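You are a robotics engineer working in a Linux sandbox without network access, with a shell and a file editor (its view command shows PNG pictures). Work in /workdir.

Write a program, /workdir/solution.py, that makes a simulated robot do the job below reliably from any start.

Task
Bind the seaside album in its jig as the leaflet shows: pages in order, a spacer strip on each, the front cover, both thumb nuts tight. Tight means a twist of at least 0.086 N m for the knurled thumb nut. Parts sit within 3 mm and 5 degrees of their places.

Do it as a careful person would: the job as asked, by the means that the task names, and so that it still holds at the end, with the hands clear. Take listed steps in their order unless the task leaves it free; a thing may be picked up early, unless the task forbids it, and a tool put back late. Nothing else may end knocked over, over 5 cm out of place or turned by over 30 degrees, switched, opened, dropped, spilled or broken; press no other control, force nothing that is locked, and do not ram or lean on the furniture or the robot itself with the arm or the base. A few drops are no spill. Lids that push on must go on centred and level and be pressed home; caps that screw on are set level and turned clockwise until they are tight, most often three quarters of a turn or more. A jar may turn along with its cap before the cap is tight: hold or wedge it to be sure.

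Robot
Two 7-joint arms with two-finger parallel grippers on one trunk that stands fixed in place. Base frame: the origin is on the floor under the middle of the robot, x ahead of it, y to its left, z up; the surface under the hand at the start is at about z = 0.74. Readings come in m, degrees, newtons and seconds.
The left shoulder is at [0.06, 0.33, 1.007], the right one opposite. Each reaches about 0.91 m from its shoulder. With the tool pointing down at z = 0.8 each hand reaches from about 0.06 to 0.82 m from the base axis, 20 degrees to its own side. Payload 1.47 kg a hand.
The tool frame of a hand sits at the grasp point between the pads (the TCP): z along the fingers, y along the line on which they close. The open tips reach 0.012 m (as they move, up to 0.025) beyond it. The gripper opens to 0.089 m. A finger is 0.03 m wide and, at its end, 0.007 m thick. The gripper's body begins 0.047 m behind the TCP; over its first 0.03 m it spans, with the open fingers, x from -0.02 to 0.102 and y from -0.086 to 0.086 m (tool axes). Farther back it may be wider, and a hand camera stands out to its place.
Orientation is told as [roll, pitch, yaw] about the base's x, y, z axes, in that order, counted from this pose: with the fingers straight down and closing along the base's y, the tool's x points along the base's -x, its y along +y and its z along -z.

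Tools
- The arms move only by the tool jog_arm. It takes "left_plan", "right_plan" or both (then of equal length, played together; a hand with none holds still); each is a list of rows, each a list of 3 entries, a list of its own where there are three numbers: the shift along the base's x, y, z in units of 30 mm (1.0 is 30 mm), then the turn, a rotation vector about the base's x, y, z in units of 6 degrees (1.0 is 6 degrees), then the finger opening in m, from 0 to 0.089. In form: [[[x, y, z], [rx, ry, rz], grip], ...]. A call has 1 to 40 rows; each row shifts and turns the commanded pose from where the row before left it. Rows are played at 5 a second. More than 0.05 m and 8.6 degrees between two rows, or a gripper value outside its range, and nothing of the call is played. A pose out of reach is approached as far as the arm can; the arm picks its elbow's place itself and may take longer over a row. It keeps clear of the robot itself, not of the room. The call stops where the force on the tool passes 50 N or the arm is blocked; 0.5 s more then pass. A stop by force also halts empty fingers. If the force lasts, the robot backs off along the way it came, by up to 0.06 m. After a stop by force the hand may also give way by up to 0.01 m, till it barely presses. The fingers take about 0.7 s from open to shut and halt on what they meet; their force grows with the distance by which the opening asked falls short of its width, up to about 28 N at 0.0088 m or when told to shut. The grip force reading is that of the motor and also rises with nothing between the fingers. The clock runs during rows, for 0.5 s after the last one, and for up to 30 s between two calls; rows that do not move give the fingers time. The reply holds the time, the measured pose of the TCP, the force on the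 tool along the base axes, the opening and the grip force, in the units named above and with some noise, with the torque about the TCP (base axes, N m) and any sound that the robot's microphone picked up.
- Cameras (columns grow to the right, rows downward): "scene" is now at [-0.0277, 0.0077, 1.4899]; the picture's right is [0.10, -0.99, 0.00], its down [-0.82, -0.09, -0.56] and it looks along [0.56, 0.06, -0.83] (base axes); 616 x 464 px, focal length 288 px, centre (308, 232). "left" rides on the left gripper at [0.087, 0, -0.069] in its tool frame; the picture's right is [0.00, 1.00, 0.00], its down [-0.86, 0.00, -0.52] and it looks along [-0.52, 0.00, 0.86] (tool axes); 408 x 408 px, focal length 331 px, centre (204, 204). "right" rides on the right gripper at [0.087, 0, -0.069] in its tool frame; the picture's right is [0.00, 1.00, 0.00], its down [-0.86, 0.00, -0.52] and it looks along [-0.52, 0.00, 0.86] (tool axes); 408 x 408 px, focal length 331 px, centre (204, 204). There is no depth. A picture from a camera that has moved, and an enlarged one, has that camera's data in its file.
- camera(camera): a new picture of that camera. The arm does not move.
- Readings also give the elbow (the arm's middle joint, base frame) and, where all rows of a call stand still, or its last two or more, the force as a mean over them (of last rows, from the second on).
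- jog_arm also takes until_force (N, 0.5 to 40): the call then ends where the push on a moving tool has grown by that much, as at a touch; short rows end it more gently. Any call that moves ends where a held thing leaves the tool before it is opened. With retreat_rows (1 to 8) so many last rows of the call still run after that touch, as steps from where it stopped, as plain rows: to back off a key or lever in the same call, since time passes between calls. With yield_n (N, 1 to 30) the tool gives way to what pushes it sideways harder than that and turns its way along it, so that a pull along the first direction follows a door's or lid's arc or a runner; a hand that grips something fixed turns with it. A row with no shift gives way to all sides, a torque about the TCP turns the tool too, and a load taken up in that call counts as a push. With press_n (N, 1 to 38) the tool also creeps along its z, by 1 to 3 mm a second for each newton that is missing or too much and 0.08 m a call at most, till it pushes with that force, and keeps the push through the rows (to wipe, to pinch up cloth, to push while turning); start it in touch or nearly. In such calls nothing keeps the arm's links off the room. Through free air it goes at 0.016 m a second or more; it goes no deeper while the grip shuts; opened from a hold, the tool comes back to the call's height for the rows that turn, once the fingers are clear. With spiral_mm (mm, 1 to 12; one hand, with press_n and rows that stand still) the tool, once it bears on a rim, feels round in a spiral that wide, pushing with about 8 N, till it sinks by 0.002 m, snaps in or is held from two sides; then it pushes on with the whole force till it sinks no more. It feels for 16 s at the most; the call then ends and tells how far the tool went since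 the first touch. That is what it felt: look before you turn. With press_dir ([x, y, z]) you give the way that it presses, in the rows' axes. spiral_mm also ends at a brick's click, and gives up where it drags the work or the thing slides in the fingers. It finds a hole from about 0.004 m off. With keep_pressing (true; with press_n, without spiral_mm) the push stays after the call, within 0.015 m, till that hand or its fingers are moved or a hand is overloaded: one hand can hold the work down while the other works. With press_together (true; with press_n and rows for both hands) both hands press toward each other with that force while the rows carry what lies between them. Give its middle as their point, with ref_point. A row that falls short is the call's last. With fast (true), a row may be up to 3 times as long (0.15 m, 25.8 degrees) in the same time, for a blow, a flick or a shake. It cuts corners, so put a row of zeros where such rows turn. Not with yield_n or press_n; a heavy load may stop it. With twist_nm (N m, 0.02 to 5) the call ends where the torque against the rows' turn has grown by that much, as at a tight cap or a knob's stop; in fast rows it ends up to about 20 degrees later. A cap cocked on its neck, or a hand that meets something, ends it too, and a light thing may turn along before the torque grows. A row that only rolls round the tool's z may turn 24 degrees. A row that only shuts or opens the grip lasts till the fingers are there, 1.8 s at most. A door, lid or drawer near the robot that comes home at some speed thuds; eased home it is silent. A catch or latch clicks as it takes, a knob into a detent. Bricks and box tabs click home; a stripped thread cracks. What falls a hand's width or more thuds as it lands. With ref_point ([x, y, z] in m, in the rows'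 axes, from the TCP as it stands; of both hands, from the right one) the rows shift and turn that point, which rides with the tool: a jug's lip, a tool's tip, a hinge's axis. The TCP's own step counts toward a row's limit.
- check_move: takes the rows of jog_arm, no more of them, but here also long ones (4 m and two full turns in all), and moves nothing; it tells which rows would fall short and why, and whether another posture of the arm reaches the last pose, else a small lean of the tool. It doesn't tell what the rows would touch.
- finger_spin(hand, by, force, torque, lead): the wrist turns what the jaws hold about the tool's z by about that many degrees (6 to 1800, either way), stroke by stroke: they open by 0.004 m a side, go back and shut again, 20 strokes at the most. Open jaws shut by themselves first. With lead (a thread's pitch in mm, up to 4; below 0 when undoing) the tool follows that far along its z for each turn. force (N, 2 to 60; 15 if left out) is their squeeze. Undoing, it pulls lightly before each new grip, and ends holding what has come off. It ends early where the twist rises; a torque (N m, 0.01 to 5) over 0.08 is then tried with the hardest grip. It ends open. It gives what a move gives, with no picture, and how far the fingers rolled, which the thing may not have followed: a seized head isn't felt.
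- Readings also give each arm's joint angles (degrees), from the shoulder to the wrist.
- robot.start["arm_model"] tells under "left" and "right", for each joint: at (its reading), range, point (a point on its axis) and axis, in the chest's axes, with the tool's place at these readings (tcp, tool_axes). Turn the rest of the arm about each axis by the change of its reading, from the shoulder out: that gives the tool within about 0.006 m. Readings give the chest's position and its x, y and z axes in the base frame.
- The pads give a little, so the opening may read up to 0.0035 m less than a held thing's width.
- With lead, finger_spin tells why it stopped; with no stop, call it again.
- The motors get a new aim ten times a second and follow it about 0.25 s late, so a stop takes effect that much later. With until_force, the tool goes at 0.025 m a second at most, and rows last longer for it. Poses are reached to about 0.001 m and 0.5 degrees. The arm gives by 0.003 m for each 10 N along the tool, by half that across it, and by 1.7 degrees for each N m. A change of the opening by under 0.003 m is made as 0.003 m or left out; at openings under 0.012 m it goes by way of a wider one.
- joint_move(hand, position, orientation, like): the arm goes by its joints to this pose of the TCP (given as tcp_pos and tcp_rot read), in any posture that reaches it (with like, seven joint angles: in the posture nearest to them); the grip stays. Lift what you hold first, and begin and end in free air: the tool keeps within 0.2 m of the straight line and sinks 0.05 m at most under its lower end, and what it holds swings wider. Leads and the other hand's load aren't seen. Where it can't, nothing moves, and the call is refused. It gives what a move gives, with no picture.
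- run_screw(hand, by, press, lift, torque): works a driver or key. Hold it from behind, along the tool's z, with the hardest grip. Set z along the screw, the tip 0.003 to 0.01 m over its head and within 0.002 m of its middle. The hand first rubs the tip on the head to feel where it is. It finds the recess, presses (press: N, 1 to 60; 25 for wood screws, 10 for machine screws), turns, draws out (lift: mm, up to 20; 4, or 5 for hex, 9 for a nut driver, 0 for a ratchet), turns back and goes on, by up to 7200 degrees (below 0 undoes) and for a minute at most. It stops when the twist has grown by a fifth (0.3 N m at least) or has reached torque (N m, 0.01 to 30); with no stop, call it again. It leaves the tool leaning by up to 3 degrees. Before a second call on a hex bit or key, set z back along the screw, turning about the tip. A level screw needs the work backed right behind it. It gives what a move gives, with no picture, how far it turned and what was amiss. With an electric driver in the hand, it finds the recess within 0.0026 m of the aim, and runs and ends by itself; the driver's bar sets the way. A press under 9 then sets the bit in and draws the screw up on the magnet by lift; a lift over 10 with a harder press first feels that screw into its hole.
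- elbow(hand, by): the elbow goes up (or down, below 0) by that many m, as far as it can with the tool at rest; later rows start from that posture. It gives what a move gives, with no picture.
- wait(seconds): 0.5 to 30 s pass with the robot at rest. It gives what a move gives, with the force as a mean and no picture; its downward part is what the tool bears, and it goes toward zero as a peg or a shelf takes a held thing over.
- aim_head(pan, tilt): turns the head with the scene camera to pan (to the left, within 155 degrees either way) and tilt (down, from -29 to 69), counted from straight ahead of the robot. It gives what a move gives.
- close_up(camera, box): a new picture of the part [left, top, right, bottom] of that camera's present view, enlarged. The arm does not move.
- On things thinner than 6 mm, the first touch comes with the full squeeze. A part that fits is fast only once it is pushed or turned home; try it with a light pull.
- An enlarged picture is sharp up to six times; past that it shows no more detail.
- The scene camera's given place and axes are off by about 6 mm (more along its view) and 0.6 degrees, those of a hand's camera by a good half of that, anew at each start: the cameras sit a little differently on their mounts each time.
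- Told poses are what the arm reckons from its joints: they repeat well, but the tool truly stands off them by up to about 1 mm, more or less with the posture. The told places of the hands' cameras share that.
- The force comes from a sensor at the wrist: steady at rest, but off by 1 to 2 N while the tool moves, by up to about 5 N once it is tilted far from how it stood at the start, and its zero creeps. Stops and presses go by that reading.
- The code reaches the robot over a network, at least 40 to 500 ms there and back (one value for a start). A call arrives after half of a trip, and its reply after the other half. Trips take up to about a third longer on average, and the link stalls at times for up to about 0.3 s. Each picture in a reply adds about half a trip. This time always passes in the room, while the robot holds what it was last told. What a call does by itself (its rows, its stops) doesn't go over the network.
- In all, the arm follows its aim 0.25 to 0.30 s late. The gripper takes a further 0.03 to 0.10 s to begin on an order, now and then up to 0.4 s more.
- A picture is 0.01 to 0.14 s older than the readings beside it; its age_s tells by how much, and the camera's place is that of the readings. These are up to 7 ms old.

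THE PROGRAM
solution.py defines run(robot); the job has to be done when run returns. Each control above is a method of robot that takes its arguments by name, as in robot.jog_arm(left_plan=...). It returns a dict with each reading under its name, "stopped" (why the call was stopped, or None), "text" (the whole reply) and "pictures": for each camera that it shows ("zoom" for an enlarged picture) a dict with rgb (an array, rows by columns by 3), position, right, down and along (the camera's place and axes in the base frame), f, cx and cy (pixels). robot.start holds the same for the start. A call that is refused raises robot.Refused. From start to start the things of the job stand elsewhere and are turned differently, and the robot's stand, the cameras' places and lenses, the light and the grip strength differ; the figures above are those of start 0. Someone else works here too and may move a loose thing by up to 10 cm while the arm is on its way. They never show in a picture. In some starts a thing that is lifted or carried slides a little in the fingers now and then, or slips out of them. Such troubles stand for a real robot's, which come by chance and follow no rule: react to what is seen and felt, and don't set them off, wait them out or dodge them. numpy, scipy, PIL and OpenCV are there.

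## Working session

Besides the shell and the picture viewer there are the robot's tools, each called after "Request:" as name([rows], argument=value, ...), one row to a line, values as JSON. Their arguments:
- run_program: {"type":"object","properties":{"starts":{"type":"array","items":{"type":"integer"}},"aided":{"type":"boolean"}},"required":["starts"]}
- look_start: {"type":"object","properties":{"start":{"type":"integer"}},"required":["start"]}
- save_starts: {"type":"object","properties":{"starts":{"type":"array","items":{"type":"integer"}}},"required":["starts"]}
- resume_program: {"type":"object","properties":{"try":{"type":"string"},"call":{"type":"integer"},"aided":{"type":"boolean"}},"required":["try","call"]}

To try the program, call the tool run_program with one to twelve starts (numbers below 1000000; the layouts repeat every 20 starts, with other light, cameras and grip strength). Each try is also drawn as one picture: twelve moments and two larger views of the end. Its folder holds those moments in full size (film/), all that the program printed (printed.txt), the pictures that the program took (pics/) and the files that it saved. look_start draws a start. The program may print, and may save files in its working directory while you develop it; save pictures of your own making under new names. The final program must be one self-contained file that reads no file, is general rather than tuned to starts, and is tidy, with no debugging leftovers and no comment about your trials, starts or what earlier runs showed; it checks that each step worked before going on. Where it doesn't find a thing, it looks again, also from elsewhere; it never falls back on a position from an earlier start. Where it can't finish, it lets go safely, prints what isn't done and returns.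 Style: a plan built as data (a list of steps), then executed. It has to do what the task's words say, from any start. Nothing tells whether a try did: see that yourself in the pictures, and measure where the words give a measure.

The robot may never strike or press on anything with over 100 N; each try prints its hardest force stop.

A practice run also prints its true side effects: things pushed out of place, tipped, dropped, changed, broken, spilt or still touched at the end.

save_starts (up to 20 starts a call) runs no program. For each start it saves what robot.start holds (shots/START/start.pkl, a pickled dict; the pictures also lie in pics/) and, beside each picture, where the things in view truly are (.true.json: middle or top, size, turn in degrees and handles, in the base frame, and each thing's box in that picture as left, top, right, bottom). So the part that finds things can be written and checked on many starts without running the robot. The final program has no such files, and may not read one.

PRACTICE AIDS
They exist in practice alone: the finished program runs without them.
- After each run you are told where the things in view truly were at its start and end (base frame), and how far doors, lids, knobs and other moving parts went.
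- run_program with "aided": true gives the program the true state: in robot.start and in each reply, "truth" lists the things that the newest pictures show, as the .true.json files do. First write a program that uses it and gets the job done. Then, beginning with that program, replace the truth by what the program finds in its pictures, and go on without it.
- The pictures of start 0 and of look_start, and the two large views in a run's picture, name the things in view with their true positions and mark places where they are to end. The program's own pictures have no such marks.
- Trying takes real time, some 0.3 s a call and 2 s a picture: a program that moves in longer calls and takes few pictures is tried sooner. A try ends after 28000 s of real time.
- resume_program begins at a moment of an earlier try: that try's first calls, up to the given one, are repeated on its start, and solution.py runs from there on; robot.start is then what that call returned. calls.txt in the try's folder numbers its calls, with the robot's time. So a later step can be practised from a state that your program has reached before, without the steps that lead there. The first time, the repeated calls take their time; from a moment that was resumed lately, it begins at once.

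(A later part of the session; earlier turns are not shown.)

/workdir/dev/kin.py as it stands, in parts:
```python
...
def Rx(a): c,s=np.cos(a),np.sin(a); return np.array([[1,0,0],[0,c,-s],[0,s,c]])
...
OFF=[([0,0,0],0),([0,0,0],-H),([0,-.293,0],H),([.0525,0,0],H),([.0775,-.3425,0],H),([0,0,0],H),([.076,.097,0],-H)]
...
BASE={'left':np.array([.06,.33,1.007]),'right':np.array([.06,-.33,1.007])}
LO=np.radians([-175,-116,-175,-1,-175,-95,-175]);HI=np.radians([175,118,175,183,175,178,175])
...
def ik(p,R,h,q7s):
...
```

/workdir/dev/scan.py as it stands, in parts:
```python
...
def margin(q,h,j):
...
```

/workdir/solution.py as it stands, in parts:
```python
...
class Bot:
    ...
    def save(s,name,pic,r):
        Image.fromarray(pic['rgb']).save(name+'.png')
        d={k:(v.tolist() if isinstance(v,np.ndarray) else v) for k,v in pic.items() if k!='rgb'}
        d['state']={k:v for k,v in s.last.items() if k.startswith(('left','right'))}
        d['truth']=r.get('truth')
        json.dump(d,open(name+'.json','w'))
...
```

```bash
cd /workdir/dev; cat > coll.py <<'EOF'
from kin import *
LINKS=[(0,(0,0,-.22),.055),(0,(0,0,-.15),.05),(1,(0,0,-.08),.048),(1,(0,0,0),.05),
 (2,(0,0,.085),.048),(2,(0,-.06,.085),.046),(2,(0,-.12,.08),.046),(2,(0,-.115,0),.05),(2,(0,-.18,0),.047),
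 (3,(0,0,-.06),.045),(3,(.015,0,0),.047),(3,(.0525,0,0),.047),
 (4,(0,0,.07),.045),(4,(.06,-.07,.055),.045),(4,(.0775,-.085,0),.048),(4,(.0775,-.15,0),.043),
 (5,(0,0,-.14),.04),(5,(0,.04,-.08),.036),(5,(0,.058,-.04),.036),(5,(0,.058,0),.036),
 (6,(0,0,.02),.046),(6,(.04,0,.005),.043),(6,(.076,-.003,0),.043),(6,(.076,.06,0),.041),
 (7,(0,0,.02),.042),(7,(0,.02,.065),.036),(7,(0,-.02,.065),.036),(7,(-.05,0,.05),.024),(7,(.06,0,.05),.015),(7,(.087,0,.078),.025),
 (7,(0,.04,.1),.02),(7,(0,-.04,.1),.02),(7,(0,0,.15),.024)]
LK=np.array([l[0] for l in LINKS]);LC=np.array([l[1] for l in LINKS],float);LR=np.array([l[2] for l in LINKS])
PI,PJ=np.nonzero((LK[None]-LK[:,None]>=3)&(LK[None]>=5)&~((LK[:,None]==4)&(LK[None]==7)&False))
def bframes(Q,h):
    Q=np.atleast_2d(Q);n=len(Q);p=np.tile(BASE[h],(n,1));R=np.tile(np.eye(3),(n,1,1));P=[p];Rs=[R]
    for i,(t,a) in enumerate(OFF):
        p=p+R@np.array(t,float);c,s=np.cos(Q[:,i]),np.sin(Q[:,i]);Z=np.zeros((n,3,3));Z[:,0,0]=Z[:,1,1]=c;Z[:,1,0]=s;Z[:,0,1]=-s;Z[:,2,2]=1
        R=R@Rx(a)@Z;P.append(p);Rs.append(R)
    return np.stack(P,1),np.stack(Rs,1)
def balls(Q,h):
    P,R=bframes(Q,h); return P[:,LK]+np.einsum('nkij,kj->nki',R[:,LK],LC)
def boxd(C,lo,hi): return np.linalg.norm(np.maximum(np.maximum(lo-C,C-hi),0),axis=-1)
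def clear(Q,h,j):
    C=balls(Q,h); m={}
    m['wall']=(C[:,:,1]-LR).min(1)-(j[1]-.665)
    m['tab']=(C[:,:,2]-LR)[:,(LK>1)&(LK<7)].min(1)-.742
    m['self']=(np.linalg.norm(C[:,PI]-C[:,PJ],axis=2)-LR[PI]-LR[PJ]).min(1)
    m['pole']=(boxd(C,np.array([-.115,-.025,.7]),np.array([-.065,.025,1.6]))-LR).min(1)
    m['rack']=(boxd(C,np.array([j[0]-.06,j[1]-.315,.7]),np.array([j[0]+.06,j[1]-.125,.907]))-LR)[:,LK<7].min(1)
    m['lim']=np.minimum(np.atleast_2d(Q)-LO,HI-np.atleast_2d(Q)).min(1)*.2
    return m
def bfollow(Q,h,poses,step=.02,astep=6):
    out=[Q];P,R=bframes(Q[:1],h);Ra=R[0,7];p0=P[0,7]+Ra[:,2]*.15; bad=np.zeros(len(Q))
    for p1,R1 in poses:
        rv=Rot.from_matrix(R1@Ra.T).as_rotvec(); n=int(max(np.linalg.norm(p1-p0)/step,np.degrees(np.linalg.norm(rv))/astep))+1
        for k in range(1,n+1):
            pt=p0+(p1-p0)*k/n; Rt=Rot.from_rotvec(rv*k/n).as_matrix()@Ra; Q0=Q
            for _ in range(2):
                P,R=bframes(Q,h); p=P[:,7]+R[:,7,:,2]*.15; Z=R[:,1:,:,2]
                J=np.concatenate([np.cross(Z,p[:,None]-P[:,1:]),Z],2)
                e=np.concatenate([pt-p,Rot.from_matrix(Rt@R[:,7].transpose(0,2,1)).as_rotvec()],1)
                Q=Q+(J@np.linalg.solve(J.transpose(0,2,1)@J+1e-5*np.eye(6),e[...,None]))[...,0]
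            bad=np.maximum(bad,abs(Q-Q0).max(1)); out.append(Q)
        p0,Ra=p1,R1
    return np.stack(out,1),bad
EOF
cat > scan2.py <<'EOF'
from coll import *
import sys
np.set_printoptions(precision=0,suppress=True,linewidth=200)
def toolR(phi): return np.array([[-np.cos(phi),0,np.sin(phi)],[np.sin(phi),0,np.cos(phi)],[0,1,0]])
def path(j,off,phi,g,th=12):
    T=toolR(np.radians(phi)); Rp=Rx(-H); Rq=Rx(np.radians(-th)); c=np.array([j[0],j[1]+off,.825])
    G=lambda c,R:(c+R@g,R@T)
    p,R=G(c,Rp); pe,Re=G(np.array([j[0],j[1],.815]),Rq)
    return [(p-R[:,2]*.06,R),(p,R),G(c+[0,0,.165],Rp),G(np.array([j[0],j[1]-.01,.95]),Rq),(pe,Re),(pe-Re[:,2]*.04,Re),(pe-Re[:,2]*.04+[0,0,.08],Re)]
Q7=np.radians(np.arange(-175,176,4))
def solve(P,j,h='right'):
    Q=np.array(ik(*P[0],h,Q7))
    if not len(Q): return None
    QQ,bad=bfollow(Q,h,P[1:]); m={k:v.reshape(len(Q),-1).min(1) for k,v in clear(QQ.reshape(-1,7),h,j).items()}
    m['spd']=(np.radians(30)-bad)*.2
    sc=np.min(list(m.values()),0); k=np.argmax(sc)
    return sc[k],min(m,key=lambda a:m[a][k]),np.degrees(QQ[k,0]),np.degrees(QQ[k,-1])
if __name__=='__main__':
  L=[(.4,-.02),(.4,.03),(.4,.08),(.45,-.02),(.45,.08),(.5,-.07),(.5,.03),(.55,.13),(.65,.03)]
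  for phi in (35,):
   for j in L:
    print(phi,j)
    for off in (-.132,-.176,-.22,-.264,-.309):
        r=solve(path(j,off,phi,np.array([-.062,0,0])),j); print('  ',off,r and (round(r[0]*1000),*r[1:]))
EOF
time python3 scan2.py | sed 's/array//g'
```

```text
35 (0.4, -0.02)
   -0.132 (13, 'lim', ([ 27., -12.,  45.,  24., 128., -32., 117.]), ([ 65., -25., -32.,   3., 160.,  53.,  79.]))
   -0.176 (11, 'lim', ([ 48., -18.,  22.,  16., 125., -32., 117.]), ([ 53., -23., -16.,   2., 162.,  55.,  85.]))
   -0.22 (6, 'lim', ([ 20., -31.,  32.,  15., 151., -22.,  77.]), ([ 76., -29., -47.,   3., 159.,  51.,  72.]))
   -0.264 (2, 'lim', ([ 23., -38.,  17.,  10., 150., -22.,  65.]), ([ 80., -31., -53.,   4., 159.,  50.,  68.]))
   -0.309 (5, 'lim', ([ 25., -44.,   0.,   7., 142., -23.,  57.]), ([ 78., -30., -49.,   3., 159.,  50.,  70.]))
35 (0.4, 0.03)
   -0.132 (-4, 'spd', ([-15., -11.,  89.,  34., 135., -32., 113.]), ([ 52., -14.,  -3.,   9., 175.,  57.,  84.]))
   -0.176 (-1, 'lim', ([ 35., -10.,  39.,  24., 125., -34., 121.]), ([ 45., -14.,   5.,   9., 175.,  57.,  86.]))
   -0.22 (-1, 'lim', ([ 45., -18.,  25.,  17., 125., -32., 117.]), ([ 43., -14.,   8.,   9., 175.,  58.,  87.]))
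   -0.264 (-3, 'lim', ([ 62., -26.,   4.,   9., 119., -35., 117.]), ([ 31., -15.,  21.,   9., 176.,  58.,  90.]))
   -0.309 (-9, 'lim', ([ 26., -37.,  18.,  10., 145., -23.,  73.]), ([ 63., -14., -15.,   9., 174.,  57.,  82.]))
35 (0.4, 0.08)
   -0.132 (-4, 'pole', ([ 142.,   68., -106.,   40., -116.,  -48.,    1.]), ([114.,  58., -57.,  19.,   7., -90., -49.]))
   -0.176 (0, 'lim', ([ 143.,   71., -111.,   31., -111.,  -49.,  -11.]), ([115.,  59., -58.,  19.,   7., -90., -47.]))
   -0.22 (0, 'lim', ([ -37.,  -73.,   63.,   22., -108.,  -50.,  -23.]), ([-65., -59., 122.,  19.,   7., -90., -47.]))
   -0.264 (-4, 'pole', ([ -44.,  -80.,   58.,   13., -102.,  -59.,  -39.]), ([-61., -65., 118.,  19.,   7., -89., -40.]))
   -0.309 (-5, 'pole', ([ 129.,   80., -128.,    6., -100.,  -61.,  -55.]), ([119.,  65., -62.,  19.,   7., -89., -40.]))
35 (0.45, -0.02)
   -0.132 (39, 'lim', ([ 50.,  -6.,  13.,  26., 114., -33., 121.]), ([ 66., -16., -38.,  10., 152.,  56.,  85.]))
   -0.176 (38, 'lim', ([ 63., -13.,  -4.,  19., 109., -32., 121.]), ([ 53., -14., -24.,  10., 153.,  57.,  88.]))
   -0.22 (30, 'lim', ([ 83., -24., -30.,  12., 100., -40., 121.]), ([ 30., -13.,   2.,   9., 154.,  60.,  93.]))
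   -0.264 (18, 'lim', ([ 82., -36., -38.,   8.,  96., -45., 113.]), ([ 33., -13.,  -2.,  10., 154.,  59.,  93.]))
   -0.309 (27, 'lim', ([ 13., -29.,   2.,  17., 147., -14.,  45.]), ([ 93., -29., -71.,  12., 151.,  48.,  69.]))
35 (0.45, 0.08)
   -0.132 (5, 'lim', ([ 14.,  17.,  60.,  43., 107., -51., 129.]), ([ 35.,  -1.,  14.,  23., 174.,  57.,  86.]))
   -0.176 (-5, 'lim', ([ 129.,   75., -109.,   34., -101.,  -55.,  -23.]), ([105.,  62., -60.,  26.,  -0., -92., -46.]))
   -0.22 (5, 'lim', ([-136.,    4., -160.,   29.,  115.,  -33.,  121.]), ([-145.,    1., -166.,   23.,  174.,   57.,   86.]))
   -0.264 (5, 'lim', ([ 60., -11.,   1.,  21., 111., -32., 121.]), ([ 25.,  -1.,  24.,  23., 174.,  57.,  86.]))
   -0.309 (5, 'lim', ([ 76., -20., -21.,  14., 103., -36., 121.]), ([ 10.,  -1.,  39.,  23., 174.,  57.,  87.]))
35 (0.5, -0.07)
   -0.132 (45, 'pole', ([ 148.,   56., -102.,   16.,   86.,   28.,  153.]), ([ 141.,   15., -124.,   13.,  138.,   72.,  107.]))
   -0.176 (31, 'spd', ([ 52., -14., -11.,  20., 101., -25., 113.]), ([ 93., -45., -86.,  20., 135.,  33.,  65.]))
   -0.22 (51, 'spd', ([ 92., -35., -58.,  16.,  87., -46., 109.]), ([ 64., -12., -52.,  15., 133.,  57.,  92.]))
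   -0.264 (32, 'spd', ([ 10., -18.,  -0.,  27., 150., -11.,  37.]), ([ 95., -62., -92.,  23., 143.,  21.,  45.]))
   -0.309 (46, 'spd', ([ 24., -20., -23.,  26., 140., -12.,  37.]), ([ 93., -46., -87.,  20., 135.,  32.,  64.]))
35 (0.5, 0.03)
   -0.132 (45, 'lim', ([ 91.,   8., -33.,  43., 122., -30., 109.]), ([ 46.,  -1., -11.,  23., 157.,  58.,  92.]))
   -0.176 (22, 'spd', ([139.,   5., -85.,  35., 119., -26., 109.]), ([ 34.,  -1.,   1.,  23., 157.,  58.,  92.]))
   -0.22 (29, 'lim', ([-113.,    6.,  164.,   26.,  105.,  -29.,  117.]), ([-102.,    1.,  137.,   23.,  157.,   58.,   92.]))
   -0.264 (33, 'spd', ([ 46., -12.,  -3.,  21., 103., -24., 113.]), ([124.,  -3., -89.,  23., 157.,  57.,  89.]))
   -0.309 (23, 'lim', ([108., -51., -69.,  17.,  82., -64., 109.]), ([ 136.,  -96., -104.,   19.,   -3.,  -64.,  167.]))
35 (0.55, 0.13)
   -0.132 (31, 'lim', ([ 73.,  26., -17.,  73., 140., -35.,  89.]), ([ 25.,  15.,  18.,  44., 166.,  50.,  86.]))
   -0.176 (32, 'lim', ([ 58.,  19.,  -2.,  61., 125., -35., 101.]), ([ 14.,  17.,  29.,  44., 165.,  49.,  82.]))
   -0.22 (32, 'lim', ([ 17.,  15.,  39.,  50., 107., -39., 113.]), ([  5.,  18.,  38.,  45., 165.,  49.,  79.]))
   -0.264 (25, 'lim', ([-28.,  51.,  89.,  42.,  82., -73., 117.]), ([-23.,  97.,  82.,  41.,   1., -63., 167.]))
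   -0.309 (25, 'lim', ([-66., -14.,  99.,  46., 157., -16.,  57.]), ([-16.,  28.,  58.,  45., 166.,  46.,  67.]))
35 (0.65, 0.03)
   -0.132 (64, 'tab', ([ -6.,  36.,  58.,  67.,  96., -51., 101.]), ([-25.,  29.,  51.,  52., 140.,  42.,  85.]))
   -0.176 (64, 'tab', ([-18.,  35.,  65.,  60.,  93., -49., 101.]), ([-27.,  30.,  53.,  52., 140.,  41.,  84.]))
   -0.22 (55, 'rack', ([-16.,  22.,  53.,  55., 100., -35.,  97.]), ([-40.,  45.,  67.,  54., 142.,  31.,  68.]))
   -0.264 (56, 'lim', ([-82., -28., 103.,  41.,  81.,  10., 133.]), ([-101.,  -31.,  124.,   46.,  148.,   68.,  119.]))
   -0.309 (58, 'spd', ([-91., -17., 108.,  39.,  79.,   4., 125.]), ([-31.,  33.,  57.,  52., 140.,  38.,  81.]))
real	0m5.152s
user	0m4.862s
sys	0m0.459s
```

```bash
cd /workdir/dev; cat > scan3.py <<'EOF'
from scan2 import *
def tops(P,j,h='right'):
    Q=np.array(ik(*P[0],h,Q7))
    if not len(Q): return []
    QQ,bad=bfollow(Q,h,P[1:]); m={k:v.reshape(len(Q),-1).min(1) for k,v in clear(QQ.reshape(-1,7),h,j).items()}
    m['spd']=(np.radians(30)-bad)*.2; m['lim']=m['lim']*2
    sc=np.min(list(m.values()),0); out=[]
    for a in (1,-1):
      for b in (1,-1):
        s=np.where((np.sign(Q[:,4])==a)&(np.sign(Q[:,5])==b),sc,-1); k=np.argmax(s)
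        if s[k]>0.005: out.append(f"{round(s[k]*1000)} {min(m,key=lambda a:m[a][k])} {np.degrees(QQ[k,0])}")
    return out
L=[(.4,-.02),(.4,.03),(.4,.08),(.45,.08),(.5,-.07),(.55,.13),(.65,.03)]
for j in L:
  for phi in (25,30,35,40,50):
    P=path(j,-.264,phi,np.array([-.062,0,0]))
    pe,Re=P[4]
    print(j,phi,'pick',*tops(P[:3],j)); print('      place',*tops([(pe+[0,0,.06],Re),P[4],(pe+[-.03,0,0],Re),(pe+[-.03,0,.06],Re)],j))
EOF
time python3 scan3.py | sed 's/\. */ /g'
```

```text
(0 4, -0 02) 25 pick 74 spd [ 23 -28 3 22 160 -28 41 ] 8 lim [  65 -104 -58 1 -80 92 -119 ] 78 rack [ 161 32 -158 22 -158 -28 -15 ]
      place 40 rack [ 92 -8 -61 13 144 62 89 ] 12 tab [ 120 -106 -112 8 1 -53 149 ] 14 lim [ 152 91 -62 8 -163 84 173 ] 32 self [ 126 -92 -116 8 -14 -55 169 ]
(0 4, -0 02) 30 pick 64 self [ 18 -33 11 17 160 -24 45 ] 60 lim [ 159 40 -160 15 -148 -26 -27 ]
      place 52 lim [ 54 -5 -18 11 155 65 89 ] 22 pole [ 157 86 -64 9 -164 73 169 ] 28 rack [ 132 -98 -117 9 -14 -66 165 ]
(0 4, -0 02) 35 pick 35 self [ 10 -39 19 13 169 -19 37 ] 33 self [  -4 -42 17 13 -167 -19 1 ]
      place 50 rack [116 -28 -88 11 160 58 61 ] 29 pole [ 161 82 -66 10 -163 63 165 ] 10 rack [ 137 -104 -117 10 -16 -76 161 ]
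(0 4, -0 02) 40 pick 13 self [  9 -45 25 8 170 -16 41 ] 11 self [  -1 -49 18 8 -167 -16 5 ]
      place 55 rack [ 117 -60 -103 12 162 55 25 ] 39 lim [ 154 40 -85 10 -169 64 121 ]
(0 4, -0 02) 50 pick
      place 47 self [ 119 -82 -116 10 159 69 1 ] 30 pole [147 108 -60 9 17 -67 9 ] 53 lim [  53 -3 5 9 -161 71 77 ]
(0 4, 0 03) 25 pick 8 self [ 156 104 -112 4 78 82 161 ] 72 spd [ 85 -28 -31 19 124 -43 97 ] 11 wall [-133 61 152 1 -52 46 -119 ] 78 rack [ 150 38 -139 23 -142 -33 -19 ]
      place 37 lim [ 99 1 -56 18 156 64 93 ] 12 pole [ 154 91 -68 16 -168 76 173 ] 19 rack [ 140 -99 -111 15 -8 -63 165 ]
(0 4, 0 03) 30 pick 46 self [ 15 -27 27 21 162 -24 57 ] 84 rack [ 163 39 -145 20 -150 -26 -7 ]
      place 33 rack [136 -16 -96 18 163 59 73 ] 17 pole [ 157 87 -69 17 -168 66 169 ]
(0 4, 0 03) 35 pick 19 self [ 16 -31 35 16 155 -21 73 ] 63 self [ 162 48 -145 13 -138 -25 -19 ]
      place 38 rack [ 132 -49 -101 18 167 56 37 ] 28 pole [ 161 88 -69 19 -167 55 169 ]
(0 4, 0 03) 40 pick 32 lim [ 170 51 -145 10 -144 -19 -7 ]
      place 37 lim [ 132 -63 -105 17 169 63 21 ] 7 pole [136 111 -70 18 13 -79 9 ] 49 pole [ 148 30 -82 18 -167 61 109 ]
(0 4, 0 03) 50 pick
      place 41 wall [ 129 -98 -118 16 159 75 -11 ] 23 pole [150 108 -67 15 10 -58 9 ] 57 tab [  33 4 30 17 -155 70 73 ]
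(0 4, 0 08) 25 pick 25 lim [  21 -49 25 3 4 29 -143 ] 78 spd [ 92 -18 -32 26 128 -41 101 ] 32 wall [  35 -46 1 4 -27 32 -123 ] 78 rack [ 142 45 -125 27 -130 -39 -19 ]
      place 39 rack [ 36 6 14 26 163 60 89 ]
(0 4, 0 08) 30 pick 66 spd [ 96 -19 -28 20 119 -42 117 ] 12 wall [  40 -49 -3 1 -40 31 -111 ] 84 rack [ 153 45 -128 23 -135 -32 -11 ]
      place 20 rack [ 146 -43 -104 26 169 54 45 ] 12 pole [ 156 92 -71 25 -171 58 173 ]
(0 4, 0 08) 35 pick 49 self [140 -38 -64 13 97 -69 141 ] 88 spd [ 162 45 -130 21 -142 -25 1 ]
      place 20 lim [-39 69 75 25 172 58 17 ] 6 tab [110 64 -54 28 9 -87 -47 ] 23 pole [ 142 37 -75 25 -172 58 117 ]
(0 4, 0 08) 40 pick 25 self [-149 18 -133 13 119 -30 133 ] 75 spd [ 163 54 -129 16 -131 -25 -7 ]
      place 19 rack [ 138 -90 -109 24 169 65 -3 ] 7 pole [139 110 -74 24 8 -70 9 ] 62 tab [ 129 17 -64 25 -165 60 93 ]
(0 4, 0 08) 50 pick 28 lim [ 171 67 -121 9 -122 -22 -3 ]
      place 31 rack [-37 100 67 23 163 82 -11 ] 13 lim [151 109 -73 22 2 -51 13 ] 57 tab [  43 10 24 26 -151 70 69 ]
(0 45, 0 08) 25 pick 43 self [  10 -35 25 10 1 20 -147 ] 78 rack [-86 11 137 34 130 -36 89 ] 64 spd [  27 -32 2 11 -29 23 -127 ] 78 rack [ 127 41 -116 33 -125 -39 -27 ]
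      place 40 rack [-82 -17 128 31 158 64 105 ] 12 tab [-33 106 78 28 1 -58 157 ] 37 tab [-31 97 75 28 -5 -58 169 ]
(0 45, 0 08) 30 pick 39 lim [ 161 66 -109 12 73 40 169 ] 65 spd [109 -18 -51 26 111 -42 113 ] 42 spd [  31 -34 -4 8 -48 21 -111 ] 84 spd [ 138 39 -122 29 -128 -30 -23 ]
      place 44 lim [  4 14 41 32 164 57 81 ] 6 pole [-76 -79 115 37 0 -93 -31 ] 23 tab [-27 102 76 29 -5 -66 165 ]
(0 45, 0 08) 35 pick 13 lim [ 167 61 -106 8 74 29 173 ] 59 self [-12 -21 60 29 155 -19 73 ] 41 spd [ 27 -35 -0 6 -60 17 -99 ] 87 spd [ 150 37 -126 26 -137 -21 -11 ]
      place 30 wall [-42 74 75 33 170 49 13 ] 11 tab [105 72 -60 35 4 -88 -39 ] 13 rack [-22 104 76 31 -8 -75 165 ]
(0 45, 0 08) 40 pick 14 lim [170 68 -97 6 85 29 173 ] 49 wall [144 -45 -79 14 82 -78 141 ] 43 lim [ 23 -35 4 5 -75 15 -83 ] 83 spd [ 156 39 -128 22 -137 -15 -7 ]
      place 26 lim [-41 81 74 31 171 57 5 ] 6 tab [108 68 -57 33 10 -82 -43 ] 26 pole [ -46 -44 108 31 -171 56 121 ] 5 tab [-18 109 78 33 -10 -82 161 ]
(0 45, 0 08) 50 pick 22 pole [171 57 -82 6 104 6 169 ] 34 self [162 -40 -97 8 70 -86 161 ] 36 self [  13 -37 22 5 -102 14 -47 ] 79 spd [ 164 45 -120 17 -144 -5 13 ]
      place 41 wall [-38 91 72 29 169 75 -3 ] 57 tab [-164 -16 -139 30 -161 68 65 ]
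(0 5, -0 07) 25 pick 75 self [ 155 32 -147 13 44 20 149 ] 78 rack [ 93 -44 -67 30 105 -52 77 ] 78 rack [  52 -52 -62 17 -74 42 -131 ] 78 rack [  85 44 -113 30 -104 -52 -79 ]
      place 40 rack [ 85 18 -70 24 130 80 109 ] 40 rack [ 107 -92 -107 18 0 -26 161 ] 40 rack [ 108 -89 -110 18 -8 -26 169 ]
(0 5, -0 07) 30 pick 53 self [ 133 50 -120 13 81 35 125 ] 60 spd [ 83 -39 -59 23 100 -44 85 ] 75 spd [  46 -50 -61 13 -81 34 -127 ] 60 spd [  95 38 -121 23 -99 -44 -87 ]
      place 55 rack [ 88 14 -70 21 137 76 105 ] 44 tab [ 110 -97 -108 16 1 -36 157 ] 6 tab [ -79 102 67 37 -163 9 -47 ] 49 tab [ 110 -95 -109 16 -3 -36 161 ]
(0 5, -0 07) 35 pick 6 pole [ 126 72 -109 9 99 54 121 ] 70 self [ 98 -69 -69 16 79 -74 93 ] 66 wall [  52 -72 -71 9 -99 52 -123 ] 87 spd [  79 69 -110 16 -79 -75 -95 ]
      place 64 tab [108 32 -81 18 153 84 117 ] 22 tab [ 112 -102 -108 16 0 -46 153 ] 39 tab [ 115 -95 -112 16 -9 -47 165 ]
(0 5, -0 07) 40 pick 41 self [ 148 39 -126 10 109 15 101 ] 57 spd [ -5 -22 15 21 150 -3 41 ] 66 spd [  36 -44 -60 9 -108 20 -107 ] 76 self [  79 74 -107 11 -69 -81 -99 ]
      place 62 tab [ 74 5 -51 19 152 68 93 ] 32 tab [ 120 -97 -113 16 -12 -57 165 ]
(0 5, -0 07) 50 pick 44 self [ 143 48 -115 6 140 24 81 ] 23 self [100 -82 -86 2 45 -90 101 ] 49 self [  36 -48 -67 6 -140 22 -83 ] 21 lim [  78 76 -94 2 -45 -89 -107 ]
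      place 57 tab [ 106 -81 -109 23 161 44 5 ] 9 pole [108 113 -71 23 19 -91 5 ] 20 pole [ 129 54 -76 17 -172 69 133 ] 17 tab [-48 102 66 19 -17 -77 165 ]
(0 55, 0 13) 25 pick 51 spd [ 139 21 -106 31 21 17 -163 ] 78 rack [-18 23 68 56 119 -45 89 ] 78 rack [  23 -7 4 32 -34 19 -123 ] 78 rack [ -89 -25 109 62 -156 -32 9 ]
      place 40 rack [ 98 44 -60 51 159 68 129 ] 40 rack [-25 98 81 49 3 -43 165 ] 14 lim [-24 94 78 49 -2 -43 173 ]
(0 55, 0 13) 30 pick 65 spd [ 142 22 -106 27 19 9 -159 ] 84 rack [ 79 12 -41 56 155 -26 61 ] 74 spd [  24 -8 2 30 -51 16 -107 ] 84 rack [ 105 44 -95 50 -116 -37 -27 ]
      place 55 rack [ 69 27 -27 52 160 56 105 ] 35 tab [ 158 -100 -99 49 0 -51 165 ] 32 tab [-21 98 80 49 -1 -51 169 ]
(0 55, 0 13) 35 pick 56 spd [ 141 25 -101 23 23 2 -159 ] 89 rack [-86 -12 130 48 133 -22 89 ] 65 spd [ -1 -9 26 29 -67 12 -91 ] 77 spd [ -70 -26 95 51 -156 -19 13 ]
      place 40 lim [ -8 38 52 54 166 45 61 ] 30 tab [-83 -90 106 58 1 -79 -19 ] 29 tab [ 162 -102 -98 50 -2 -59 165 ]
(0 55, 0 13) 40 pick 22 lim [134 39 -85 29 83 6 157 ] 83 spd [-62 -21 110 41 125 -14 105 ] 44 spd [-30 -14 55 29 -84 6 -71 ] 76 spd [ 118 28 -89 47 -157 -13 17 ]
      place 5 lim [-31 84 76 54 174 45 5 ] 20 tab [-81 -84 111 55 3 -74 -27 ] 24 tab [-14 104 82 52 -5 -66 165 ]
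(0 55, 0 13) 50 pick 36 pole [131 46 -79 36 142 0 105 ] 74 spd [  9 18 48 26 67 -55 157 ] 69 spd [ 130 32 -97 36 -141 0 5 ] 78 spd [ 128 36 -92 39 -157 -2 25 ]
      place 22 wall [ 149 -101 -102 51 171 60 -11 ] 57 tab [ -75 -41 126 54 -164 48 105 ] 15 tab [ -6 107 84 58 -9 -78 165 ]
(0 65, 0 03) 25 pick 78 rack [ 96 35 -83 46 63 30 149 ] 78 rack [ 150 -33 -117 70 119 -44 65 ] 78 rack [  -4 4 15 42 -21 14 -151 ] 78 rack [-132 -26 134 75 -153 -33 -11 ]
      place 40 rack [ 77 50 -60 56 146 82 133 ] 40 rack [-42 92 79 54 1 -21 169 ] 14 lim [-41 91 78 54 -3 -21 173 ]
(0 65, 0 03) 30 pick 82 spd [-81 -37 96 43 74 25 141 ] 84 rack [ 143 -33 -109 60 104 -44 81 ] 84 rack [-140 -3 149 38 -29 6 -143 ] 84 rack [  50 21 -45 68 -158 -25 -7 ]
      place 55 rack [ 78 46 -57 55 150 75 129 ] 48 tab [140 -96 -99 52 6 -30 161 ] 7 rack [ -44 103 79 73 -158 6 -43 ] 36 tab [-40 94 79 52 -0 -29 169 ]
(0 65, 0 03) 35 pick 73 spd [ 98 28 -77 41 81 10 133 ] 89 rack [-45 56 88 51 79 -65 93 ] 72 spd [ 113 -14 -107 41 -84 14 -99 ] 89 rack [ 78 60 -94 51 -84 -54 -63 ]
      place 64 tab [-16 37 44 60 142 41 81 ] 38 tab [-38 99 82 52 3 -38 161 ] 31 tab [ 143 -95 -101 52 -2 -38 169 ]
(0 65, 0 03) 40 pick 82 spd [-78 -39 100 41 105 16 117 ] 90 spd [134 -48 -96 44 72 -60 105 ] 68 wall [ 106 -22 -98 40 -105 22 -83 ] 95 spd [-103 -89 77 46 -66 -77 -59 ]
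      place 62 tab [-11 34 40 58 152 45 77 ] 42 tab [-101 -103 96 66 5 -86 -7 ] 31 tab [-35 100 81 51 -2 -46 165 ]
(0 65, 0 03) 50 pick 88 spd [100 35 -78 43 151 12 69 ] 90 spd [ 136 -52 -101 34 51 -69 121 ] 68 spd [ 111 -13 -101 38 -135 22 -47 ] 95 spd [  83 101 -101 36 -49 -79 -59 ]
      place 39 lim [-34 60 66 57 168 45 33 ] 39 tab [ -92 -103 98 58 8 -74 -7 ] 19 tab [-28 104 81 54 -7 -61 165 ]
real	0m3.540s
user	0m3.500s
sys	0m0.213s
```

```bash
cd /workdir/dev; cat > p0_head.py <<'EOF'
"""Bind the seaside album: pages in the leaflet's order, a spacer on each, the cover, two nuts.

The right hand takes the pages from the rack by their faces and threads them on the posts
while the left hand's camera watches. The left hand adds the spacer strips and the nuts.
All lengths are in metres and all angles in degrees, except joint values (radians).
"""
import cv2
import numpy as np
from scipy import ndimage
from scipy.optimize import least_squares, linear_sum_assignment
from scipy.spatial.transform import Rotation

EOF
cat > p1_geom.py <<'EOF'
# ---------------------------------------------------------------------------------------------
# Poses

UP = np.array([0.0, 0.0, 1.0])
TOOL_DOWN = np.diag([-1.0, 1.0, -1.0])


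class Trouble(Exception):
    """A step cannot be done."""


def rot(axis, degrees):
    return Rotation.from_euler(axis, degrees, degrees=True).as_matrix()


def pose(position=(0, 0, 0), axes=np.eye(3)):
    matrix = np.eye(4)
    matrix[:3, :3], matrix[:3, 3] = axes, position
    return matrix


def apply(frame, points):
    return np.asarray(points, float) @ frame[:3, :3].T + frame[:3, 3]


def shifted(frame, by):
    return pose(frame[:3, 3] + by, frame[:3, :3])


def hand_down(position, yaw):
    return pose(position, rot("z", yaw) @ TOOL_DOWN)


def difference(start, goal):
    """The shift and the rotation vector (degrees) that lead from one pose to another."""
    turn = Rotation.from_matrix(goal[:3, :3] @ start[:3, :3].T)
    return goal[:3, 3] - start[:3, 3], turn.as_rotvec(degrees=True)


def heading(vector):
    return np.degrees(np.arctan2(vector[1], vector[0]))


def length(vector):
    return float(np.linalg.norm(vector))


# ---------------------------------------------------------------------------------------------
# The arms' kinematics and bulk. The robot keeps clear of itself but not of the room, so the
# postures are chosen here.

LINK_OFFSETS = np.array([[0, 0, 0], [0, 0, 0], [0, -0.293, 0], [0.0525, 0, 0],
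                         [0.0775, -0.3425, 0], [0, 0, 0], [0.076, 0.097, 0]])
LINK_TWISTS = [rot("x", angle) for angle in (0, -90, 90, 90, 90, 90, -90)]
FLANGE_TO_TCP = 0.15
JOINT_LOW = np.radians([-175, -116, -175, -1, -175, -95, -175])
JOINT_HIGH = np.radians([175, 118, 175, 183, 175, 178, 175])

# Balls that cover the arm: link, centre in that link's frame, radius.
BALLS = np.array([
    (0, 0, 0, -0.22, 0.055), (0, 0, 0, -0.15, 0.05), (1, 0, 0, -0.08, 0.048), (1, 0, 0, 0, 0.05),
    (2, 0, 0, 0.085, 0.048), (2, 0, -0.06, 0.085, 0.046), (2, 0, -0.12, 0.08, 0.046),
    (2, 0, -0.115, 0, 0.05), (2, 0, -0.18, 0, 0.047),
    (3, 0, 0, -0.06, 0.045), (3, 0.015, 0, 0, 0.047), (3, 0.0525, 0, 0, 0.047),
    (4, 0, 0, 0.07, 0.045), (4, 0.06, -0.07, 0.055, 0.045), (4, 0.0775, -0.085, 0, 0.048),
    (4, 0.0775, -0.15, 0, 0.043),
    (5, 0, 0, -0.14, 0.04), (5, 0, 0.04, -0.08, 0.036), (5, 0, 0.058, -0.04, 0.036),
    (5, 0, 0.058, 0, 0.036),
    (6, 0, 0, 0.02, 0.046), (6, 0.04, 0, 0.005, 0.043), (6, 0.076, -0.003, 0, 0.043),
    (6, 0.076, 0.06, 0, 0.041),
    (7, 0, 0, 0.02, 0.042), (7, 0, 0.022, 0.065, 0.036), (7, 0, -0.022, 0.065, 0.036),
    (7, -0.05, 0, 0.05, 0.024), (7, 0.06, 0, 0.05, 0.016), (7, 0.087, 0, 0.078, 0.025),
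    (7, 0, 0.055, 0.095, 0.028), (7, 0, -0.055, 0.095, 0.028), (7, 0, 0.02, 0.15, 0.03),
    (7, 0, -0.02, 0.15, 0.03)])
BALL_LINK, BALL_CENTRE, BALL_RADIUS = BALLS[:, 0].astype(int), BALLS[:, 1:4], BALLS[:, 4]
BALL_PAIRS = np.nonzero((BALL_LINK[None] - BALL_LINK[:, None] >= 3) & (BALL_LINK[None] >= 5))


def link_frames(shoulder, postures):
    """Origins and axes of the base and the seven links, for rows of joint values."""
    count = len(postures)
    origins, axes = [np.tile(shoulder, (count, 1))], [np.tile(np.eye(3), (count, 1, 1))]
    for offset, twist, angle in zip(LINK_OFFSETS, LINK_TWISTS, postures.T):
        origins.append(origins[-1] + axes[-1] @ offset)
        axes.append(axes[-1] @ twist @ Rotation.from_rotvec(np.outer(angle, UP)).as_matrix())
    return np.stack(origins, 1), np.stack(axes, 1)


def tool_poses(shoulder, postures):
    origins, axes = link_frames(shoulder, postures)
    return [pose(o + a[:, 2] * FLANGE_TO_TCP, a) for o, a in zip(origins[:, 7], axes[:, 7])]


def ball_centres(shoulder, postures):
    origins, axes = link_frames(shoulder, postures)
    return origins[:, BALL_LINK] + np.einsum("nkij,kj->nki", axes[:, BALL_LINK], BALL_CENTRE)


def postures_for(shoulder, goal):
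    """All postures that put the tool at a pose, for a range of values of the last joint."""
    upper, fore = LINK_OFFSETS[3] + [0, 0, 0.293], LINK_OFFSETS[4]
    flange = goal[:3, 3] - goal[:3, 2] * FLANGE_TO_TCP - shoulder
    found = []
    for q7 in np.radians(np.arange(-170, 171, 4)):
        link6 = goal[:3, :3] @ rot("z", -np.degrees(q7)) @ LINK_TWISTS[6].T
        wrist = flange - link6 @ LINK_OFFSETS[6]
        bend = (upper @ upper + fore @ fore - wrist @ wrist) / (2 * length(upper) * length(fore))
        if abs(bend) > 1:
            continue
        q4 = np.arccos(bend) - np.arctan2(upper[0], upper[2]) - np.arctan2(fore[0], -fore[1])
        elbow = LINK_TWISTS[3] @ rot("z", np.degrees(q4))
        reach, forearm = (upper + elbow @ fore) / length(wrist), -elbow[:, 1]
        plane = np.column_stack([reach, np.cross([0, 1, 0], reach), [0, 1, 0]])
        ahead = wrist / length(wrist)
        side = np.cross(ahead, [0.1, 0.2, 1])
        side /= length(side)
        third = np.cross(ahead, side)
        # The arm's plane swings about the shoulder-wrist line till joints 5 and 6 are square.
        swing = (forearm @ plane[:, 1]) * np.array([side @ link6[:, 2], third @ link6[:, 2]])
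        needed = -(forearm @ reach) * (ahead @ link6[:, 2])
        if length(swing) <= abs(needed):
            continue
        for sign in (1, -1):
            angle = np.arctan2(swing[1], swing[0]) + sign * np.arccos(needed / length(swing))
            across = side * np.cos(angle) + third * np.sin(angle)
            link3 = np.column_stack([ahead, across, np.cross(ahead, across)]) @ plane.T
            rest = (link3 @ elbow @ LINK_TWISTS[4]).T @ link6
            q5, q6 = np.arctan2(rest[0, 2], -rest[1, 2]), np.arctan2(rest[2, 0], rest[2, 1])
            for lean in (1, -1):
                q1 = np.arctan2(lean * link3[1, 2], lean * link3[0, 2])
                q2 = lean * np.arccos(np.clip(link3[2, 2], -1, 1))
                q3 = np.arctan2(lean * link3[2, 1], -lean * link3[2, 0])
                found.append([q1, q2, q3, q4, q5, q6, q7])
    found = np.reshape(found, (-1, 7))
    return found[np.all((found > JOINT_LOW) & (found < JOINT_HIGH), axis=1)]


def follow(shoulder, postures, poses):
    """The postures (start, step, joint) that straight moves through these poses lead to."""
    track, here = [postures], tool_poses(shoulder, postures[:1])[0]
    for goal in poses:
        shift, turn = difference(here, goal)
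        steps = int(max(length(shift) / 0.02, length(turn) / 6)) + 1
        for part in np.arange(1, steps + 1) / steps:
            aim = Rotation.from_rotvec(turn * part, degrees=True).as_matrix() @ here[:3, :3]
            for _ in range(2):
                origins, axes = link_frames(shoulder, postures)
                tcp, spin = origins[:, 7] + axes[:, 7, :, 2] * FLANGE_TO_TCP, axes[:, 1:, :, 2]
                rates = np.concatenate([np.cross(spin, tcp[:, None] - origins[:, 1:]), spin], 2)
                askew = Rotation.from_matrix(aim @ axes[:, 7].transpose(0, 2, 1)).as_rotvec()
                error = np.hstack([here[:3, 3] + shift * part - tcp, askew])[..., None]
                normal = rates.transpose(0, 2, 1) @ rates + 1e-5 * np.eye(6)
                postures = postures + (rates @ np.linalg.solve(normal, error))[..., 0]
            track.append(postures)
        here = goal
    return np.stack(track, 1)


class Room:
    """What the arms must keep clear of: bench, side wall, head and boxes round the things."""

    HEAD = [(np.eye(4), (-0.12, -0.03, 0), (-0.06, 0.03, 1.6)),
            (np.eye(4), (-0.13, -0.08, 1.4), (0.03, 0.08, 1.6))]

    def __init__(self, wall_y):
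        self.wall_y = wall_y
        self.boxes = {}

    def gaps(self, centres, at_work):
        """Gap of each ball. A hand at work may come close to the bench and to the parts."""
        def to_boxes(boxes):
            gap = np.full(centres.shape[:2], np.inf)
            for frame, low, high in boxes:
                local = apply(np.linalg.inv(frame), centres)
                outside = np.maximum(np.maximum(low - local, local - high), 0)
                gap = np.minimum(gap, np.linalg.norm(outside, axis=2))
            return gap

        near = np.minimum(centres[..., 2] - BENCH_Z, to_boxes(self.boxes.values()))
        near[:, (BALL_LINK < 2) | (at_work & (BALL_LINK == 7))] = np.inf
        far = np.minimum(centres[..., 1] - self.wall_y, to_boxes(self.HEAD))
        return np.minimum(near, far) - BALL_RADIUS


EOF
cat > p2_arm.py <<'EOF'
# ---------------------------------------------------------------------------------------------
# Moving an arm

FULLY_OPEN = 0.088


class Arm:
    def __init__(self, robot, side, readings, room):
        self.robot, self.side, self.readings, self.room = robot, side, readings, room
        self.other = None
        self.opening = min(self.width, FULLY_OPEN)
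        shoulder = robot.start["arm_model"][side]["point"][0]
        self.shoulder = np.add(shoulder, robot.start["chest position"])
        mirror = -1 if side == "left" else 1
        self.joint_signs = np.array([mirror, 1, mirror, -1, mirror, 1, mirror])
        self.joint_zeros = np.array([0, 0, 0, 180, 0, 0, 0])
        self.mount = np.linalg.inv(self.pose) @ Picture(robot.start["pictures"][side]).frame
        self.random = np.random.default_rng(0)

    @property
    def pose(self):
        angles = self.readings[self.side + "_tcp_rot"]
        return pose(self.readings[self.side + "_tcp_pos"], rot("xyz", angles) @ TOOL_DOWN)

    @property
    def posture(self):
        told = np.array(self.readings[self.side + "_joint angles"])
        return np.radians(self.joint_zeros + self.joint_signs * told)

    @property
    def width(self):
        return self.readings[self.side + "_gripper_width"]

    @property
    def force(self):
        return np.array(self.readings[self.side + "_wrist_force"])

    @property
    def torque(self):
        return np.array(self.readings[self.side + "_ft_torque"])

    def call(self, control, **arguments):
        reply = getattr(self.robot, control)(**arguments)
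        self.readings.update(reply)
        return reply

    # Straight moves

    def rows(self, poses, step):
        rows, here = [], self.pose
        for goal in poses:
            shift, turn = difference(here, goal)
            count = int(max(length(shift) / step, length(turn) / min(8, 300 * step))) + 1
            rows += [[list(shift / count / 0.03), list(turn / count / 6), self.opening]] * count
            here = goal
        return rows

    def rest(self, count):
        return [[[0, 0, 0], [0, 0, 0], self.opening]] * count

    def play(self, rows, **guards):
        """Plays rows and tells why they were stopped, or None."""
        for first in range(0, len(rows), 40):
            reply = self.call("jog_arm", **{self.side + "_plan": rows[first:first + 40]}, **guards)
            if reply["stopped"]:
                return reply["stopped"]
        return None

    def move(self, *poses, step=0.03):
        stopped = self.play(self.rows(poses, step) + self.rest(2))
        if stopped:
            raise Trouble(f"the {self.side} arm was stopped: {stopped}")

    def settle(self, goal, step=0.01):
        """Moves to a pose and corrects what the readings show to be left over."""
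        for _ in range(3):
            self.move(goal, step=step)
            shift, turn = difference(self.pose, goal)
            if length(shift) < 0.0003 and length(turn) < 0.25:
                break

    def feel(self, goal, force, step=0.001):
        """Moves slowly toward a pose; True if a touch of that force ended the move."""
        return bool(self.play(self.rows([goal], step) + self.rest(1), until_force=force))

    def grip(self, opening):
        self.opening = opening
        self.play(self.rest(3))
        return self.width

    # Moves by the joints

    def margins(self, postures, at_work=False):
        """For each posture, the least gap to the room, to the robot and to the joints' ends."""
        centres = ball_centres(self.shoulder, postures)
        first, second = BALL_PAIRS
        own = np.linalg.norm(centres[:, first] - centres[:, second], axis=2)
        own -= BALL_RADIUS[first] + BALL_RADIUS[second]
        theirs = ball_centres(self.other.shoulder, self.other.posture[None])[0]
        square = (centres ** 2).sum(2)[..., None] + (theirs ** 2).sum(1) - 2 * centres @ theirs.T
        other = (np.sqrt(abs(square)) - BALL_RADIUS).min(2) - BALL_RADIUS
        ends = 0.4 * np.minimum(postures - JOINT_LOW, JOINT_HIGH - postures)
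        return np.hstack([self.room.gaps(centres, at_work), own, other, ends]).min(1)

    def track_margins(self, postures, poses):
        """The least margin along straight moves through the poses, from each posture."""
        track = follow(self.shoulder, postures, poses)
        margins = np.array([self.margins(one, at_work=True).min() for one in track])
        jerk = abs(np.diff(track, axis=1)).max(axis=(1, 2), initial=0)
        return np.minimum(margins, 0.2 * (np.radians(30) - jerk))

    def best_postures(self, goal, onward):
        """Postures at a pose from which the onward poses can be followed, the best first."""
        postures = postures_for(self.shoulder, goal)
        if len(postures):
            postures = postures[self.margins(postures, at_work=True) > 0.005]
        if not len(postures):
            return postures
        margins = self.track_margins(postures, onward)
        elbow_height = link_frames(self.shoulder, postures)[0][:, 4, 2]
        upright = np.maximum(np.radians(10) - abs(postures[:, 1]), 0)
        way = np.linalg.norm(postures - self.posture, axis=1)
        merit = np.minimum(margins, 0.05) + 0.03 * elbow_height - 0.002 * way - 0.05 * upright
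        order = np.argsort(-merit)
        return postures[order[margins[order] > 0.005]]

    def is_free(self, start, end, least):
        """Whether the straight line in joint space keeps the margin, or no less than its ends."""
        parts = np.linspace(0, 1, int(abs(end - start).max() / 0.04) + 2)
        margins = self.margins(start + np.outer(parts, end - start))
        return margins.min() >= min(least, margins[0] - 0.001, margins[-1] - 0.001)

    def route(self, start, end):
        """Postures to pass on a free way from start to end, or None."""
        for least in (0.04, 0.02, 0.008):
            if self.is_free(start, end, least):
                return [end]
            for count in (1, 2):
                parts = np.arange(1, count + 1)[:, None] / (count + 1)
                for spread in np.linspace(0.15, 1.0, 150):
                    way = start + parts * (end - start) + self.random.normal(0, spread, (count, 7))
                    legs = zip([start, *way], [*way, end])
                    if (self.margins(way).min() > least and abs(way[:, 1]).min() > 0.17
                            and all(self.is_free(a, b, least) for a, b in legs)):
                        return [*way, end]
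        return None

    def swing(self, end):
        """Goes by the joints to a posture, in legs on which the tool keeps near a straight line."""
        start = self.posture
        poses = tool_poses(self.shoulder, np.linspace(start, end, 13))
        points = np.array([one[:3, 3] for one in poses])
        bow = np.linalg.norm(points - np.linspace(points[0], points[-1], 13), axis=1).max()
        sag = min(points[0, 2], points[-1, 2]) - points[:, 2].min()
        if bow > 0.16 or sag > 0.04:
            self.swing((start + end) / 2)
            return self.swing(end)
        angles = Rotation.from_matrix(poses[-1][:3, :3] @ TOOL_DOWN).as_euler("xyz", degrees=True)
        like = (np.degrees(end) - self.joint_zeros) * self.joint_signs
        reply = self.call("joint_move", hand=self.side, position=list(points[-1]),
                          orientation=list(angles), like=list(like))
        if reply["stopped"]:
            raise Trouble(f"the {self.side} arm was stopped: {reply['stopped']}")

    def reach(self, goal, onward=()):
        """Goes through free air to a pose, in a posture that suits the straight moves to come."""
        for attempt in range(4):
            way = None
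            for end in self.best_postures(goal, onward)[3 * attempt::3][:5]:
                way = self.route(self.posture, end)
                if way:
                    break
            if not way:
                break
            try:
                for posture in way:
                    self.swing(posture)
            except self.robot.Refused:
                continue
            if self.track_margins(self.posture[None], onward)[0] > 0.003:
                return
        raise Trouble(f"the {self.side} arm finds no free way to {goal[:3, 3].round(3)}")

    def glide(self, *poses, onward=()):
        """Straight moves where the present posture allows them, else a move by the joints."""
        if self.track_margins(self.posture[None], [*poses, *onward])[0] > 0.015:
            self.move(*poses)
        else:
            self.reach(poses[-1], onward)

    # The hand's camera

    def look(self, at=None, margin=0.01):
        """A picture from the hand's camera; with points, an enlarged one of them."""
        frame = self.pose @ self.mount
        if at is None:
            return Picture(self.robot.camera(camera=self.side)["pictures"][self.side], frame)
        whole = Picture(self.robot.start["pictures"][self.side], frame)
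        reply = self.robot.close_up(camera=self.side, box=whole.box_round(at, margin))
        return Picture(reply["pictures"]["zoom"], frame)


EOF
cat > p3_pic.py <<'EOF'
# ---------------------------------------------------------------------------------------------
# Pictures


class Picture:
    def __init__(self, data, frame=None):
        self.rgb = np.asarray(data["rgb"], np.float32)
        self.focal, self.centre = data["f"], np.array([data["cx"], data["cy"]])
        if frame is None:
            axes = np.column_stack([data["right"], data["down"], data["along"]])
            frame = pose(data["position"], Rotation.from_matrix(axes).as_matrix())
        self.frame = frame

    def project(self, points):
        local = apply(np.linalg.inv(self.frame), points)
        return self.centre + self.focal * local[..., :2] / np.maximum(local[..., 2:], 1e-3)

    def box_round(self, points, margin):
        """The box, of the picture's own shape, that shows these points with a margin."""
        points = np.atleast_2d(points)
        size = np.array(self.rgb.shape[1::-1])
        pixels = self.project(points)
        pad = self.focal * margin / length(points.mean(0) - self.frame[:3, 3])
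        span = size * np.clip(((np.ptp(pixels, axis=0) + 2 * pad) / size).max(), 1 / 6, 0.95)
        corner = np.clip((pixels.min(0) + pixels.max(0) - span) / 2, 0, size - span)
        return [int(value) for value in (*corner, *(corner.astype(int) + span))]


EOF
cat > devhook.py <<'EOF'

# ---- development hooks
import json as _json, time as _time
from PIL import Image as _Image
np.set_printoptions(precision=4,suppress=True,linewidth=220)
class _Log:
    def __init__(s,robot):
        s._r=robot; s.start=robot.start; s.Refused=robot.Refused; s.n=0; s.last=dict(robot.start); s.tag=''
    def __getattr__(s,name):
        f=getattr(s._r,name)
        def g(**kw):
            s.n+=1
            try: r=f(**kw)
            except s.Refused as e:
                print(s.n,name,'REFUSED',e); raise
            if name in('camera','close_up'):
                pic=list(r['pictures'].values())[0]
                d={k:(v.tolist() if isinstance(v,np.ndarray) else v) for k,v in pic.items() if k!='rgb'}
                d['state']={k:v for k,v in s.last.items() if k.startswith(('left','right'))}; d['truth']=r.get('truth'); d['camera']=kw['camera']
                nm=f"p{s.n:03d}"; _Image.fromarray(pic['rgb']).save(nm+'.png'); _json.dump(d,open(nm+'.json','w'))
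                print(s.n,name,kw.get('camera'),kw.get('box',''))
            elif name=='check_move': print(s.n,name,r['text'])
            else:
                s.last.update(r)
                h=kw.get('hand') or ('right' if 'right_plan' in kw else 'left')
                q=np.array(r[h+'_joint angles']); q[3]=180-q[3]
                if h=='left': q[::2]*=-1
                extra=[l for l in r['text'].split('\n') if not l.startswith(('left','right','time','chest','head','stops so','hardest'))]
                opt={k:v for k,v in kw.items() if k not in('hand','position','orientation','like','left_plan','right_plan')}
                lk=''
                if 'like' in kw:
                    w=np.array(kw['like']); w[3]=180-w[3]
                    if h=='left': w[::2]*=-1
                    lk=f' dq={abs(w-q).max():.0f}'
                print(f"{s.n} {name[:5]} {h[0]} t={r['time']} p={r[h+'_tcp_pos']} r={r[h+'_tcp_rot']} F={r[h+'_wrist_force']} T={r[h+'_ft_torque']} w={r[h+'_gripper_width']} g={r[h+'_grasp_force']} q={q.round().astype(int).tolist()}{lk}",opt or '',('STOP '+str(r['stopped'])) if r['stopped'] else '',extra or '')
            return r
        return g
_run=run
def run(robot):
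    t=_time.process_time()
    try: _run(_Log(robot))
    finally: print('cpu',round(_time.process_time()-t,1))
EOF
cat > e3.py <<'EOF'
BENCH_Z=.74
def grip_pose(phi,x,y):
    c,s=np.cos(np.radians(phi)),np.sin(np.radians(phi))
    return pose((x,y,0),np.array([[-c,0,s],[s,0,c],[0,1,0]]))
def setup(robot,J):
    rd=dict(robot.start); room=Room(J[1]-.665); B=pose([*J,0])
    room.boxes={'rack':(B,(-.066,-.32,0),(.066,-.12,.907)),'jig':(B,(-.066,-.085,0),(.066,.085,.81)),'leaf':(B,(.16,-.27,0),(.37,.27,1.01))}
    L,R=Arm(robot,'left',rd,room),Arm(robot,'right',rd,room); L.other,R.other=R,L
    return L,R,B
def page(L,R,B,off,half=.057,zc=.825,k=0):
    G=grip_pose(32,-half-.0115,.012)
    rack=B@pose((0,off,zc),rot('x',-90)); tilt=rot('x',-13)
    held=lambda z,y=0: B@pose((0,.066+y,z),tilt)@pose((0,-.066,0))@G
    g=rack@G; pre=g@pose((0,0,-.05)); up=shifted(g,[0,0,.17])
    hover=held(.818); down=held(.803)
    out=shifted(down,[-.03,-.01,0])
    R.opening=.018
    seq=[g,up,held(.93,-.01),hover,down,out,shifted(out,[0,0,.06])]
    R.reach(shifted(pre,[0,0,.10]),[pre,*seq]); R.grip(.018)
    R.settle(pre,.02); R.look()
    R.robot.check_move(right_plan=R.rows(seq,.1)[:40])
    R.feel(g,4,.005); R.look(); R.grip(0); R.call('wait',seconds=.5); R.look()
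    R.feel(shifted(g,[0,0,.03]),15,.005)
    R.move(up,held(.93,-.01),held(.85),step=.02); R.settle(hover); R.look()
    L.look(); posts=apply(B,[[-.035,.066,.818],[.035,.066,.818]]); L.look(posts)
    R.feel(down,3,.001); R.call('wait',seconds=.5); L.look(); R.look()
    R.grip(.008); L.look(); R.look()
    R.move(out,step=.004); L.look(); R.look()
    R.move(shifted(out,[0,0,.06]))
def run(robot):
    J=[t for t in robot.start['truth'] if 'back cover' in t['name']][0]['centre'][:2]
    L,R,B=setup(robot,J)
    obs=B@hand_down((0,.138,.90),90)
    L.reach(obs); L.look(); posts=apply(B,[[-.035,.066,.81],[.035,.066,.81]]); L.look(posts)
    page(L,R,B,-.221)
EOF
cat p0_head.py p1_geom.py p2_arm.py p3_pic.py e3.py devhook.py > ../solution.py
```

```text
(no output)
```

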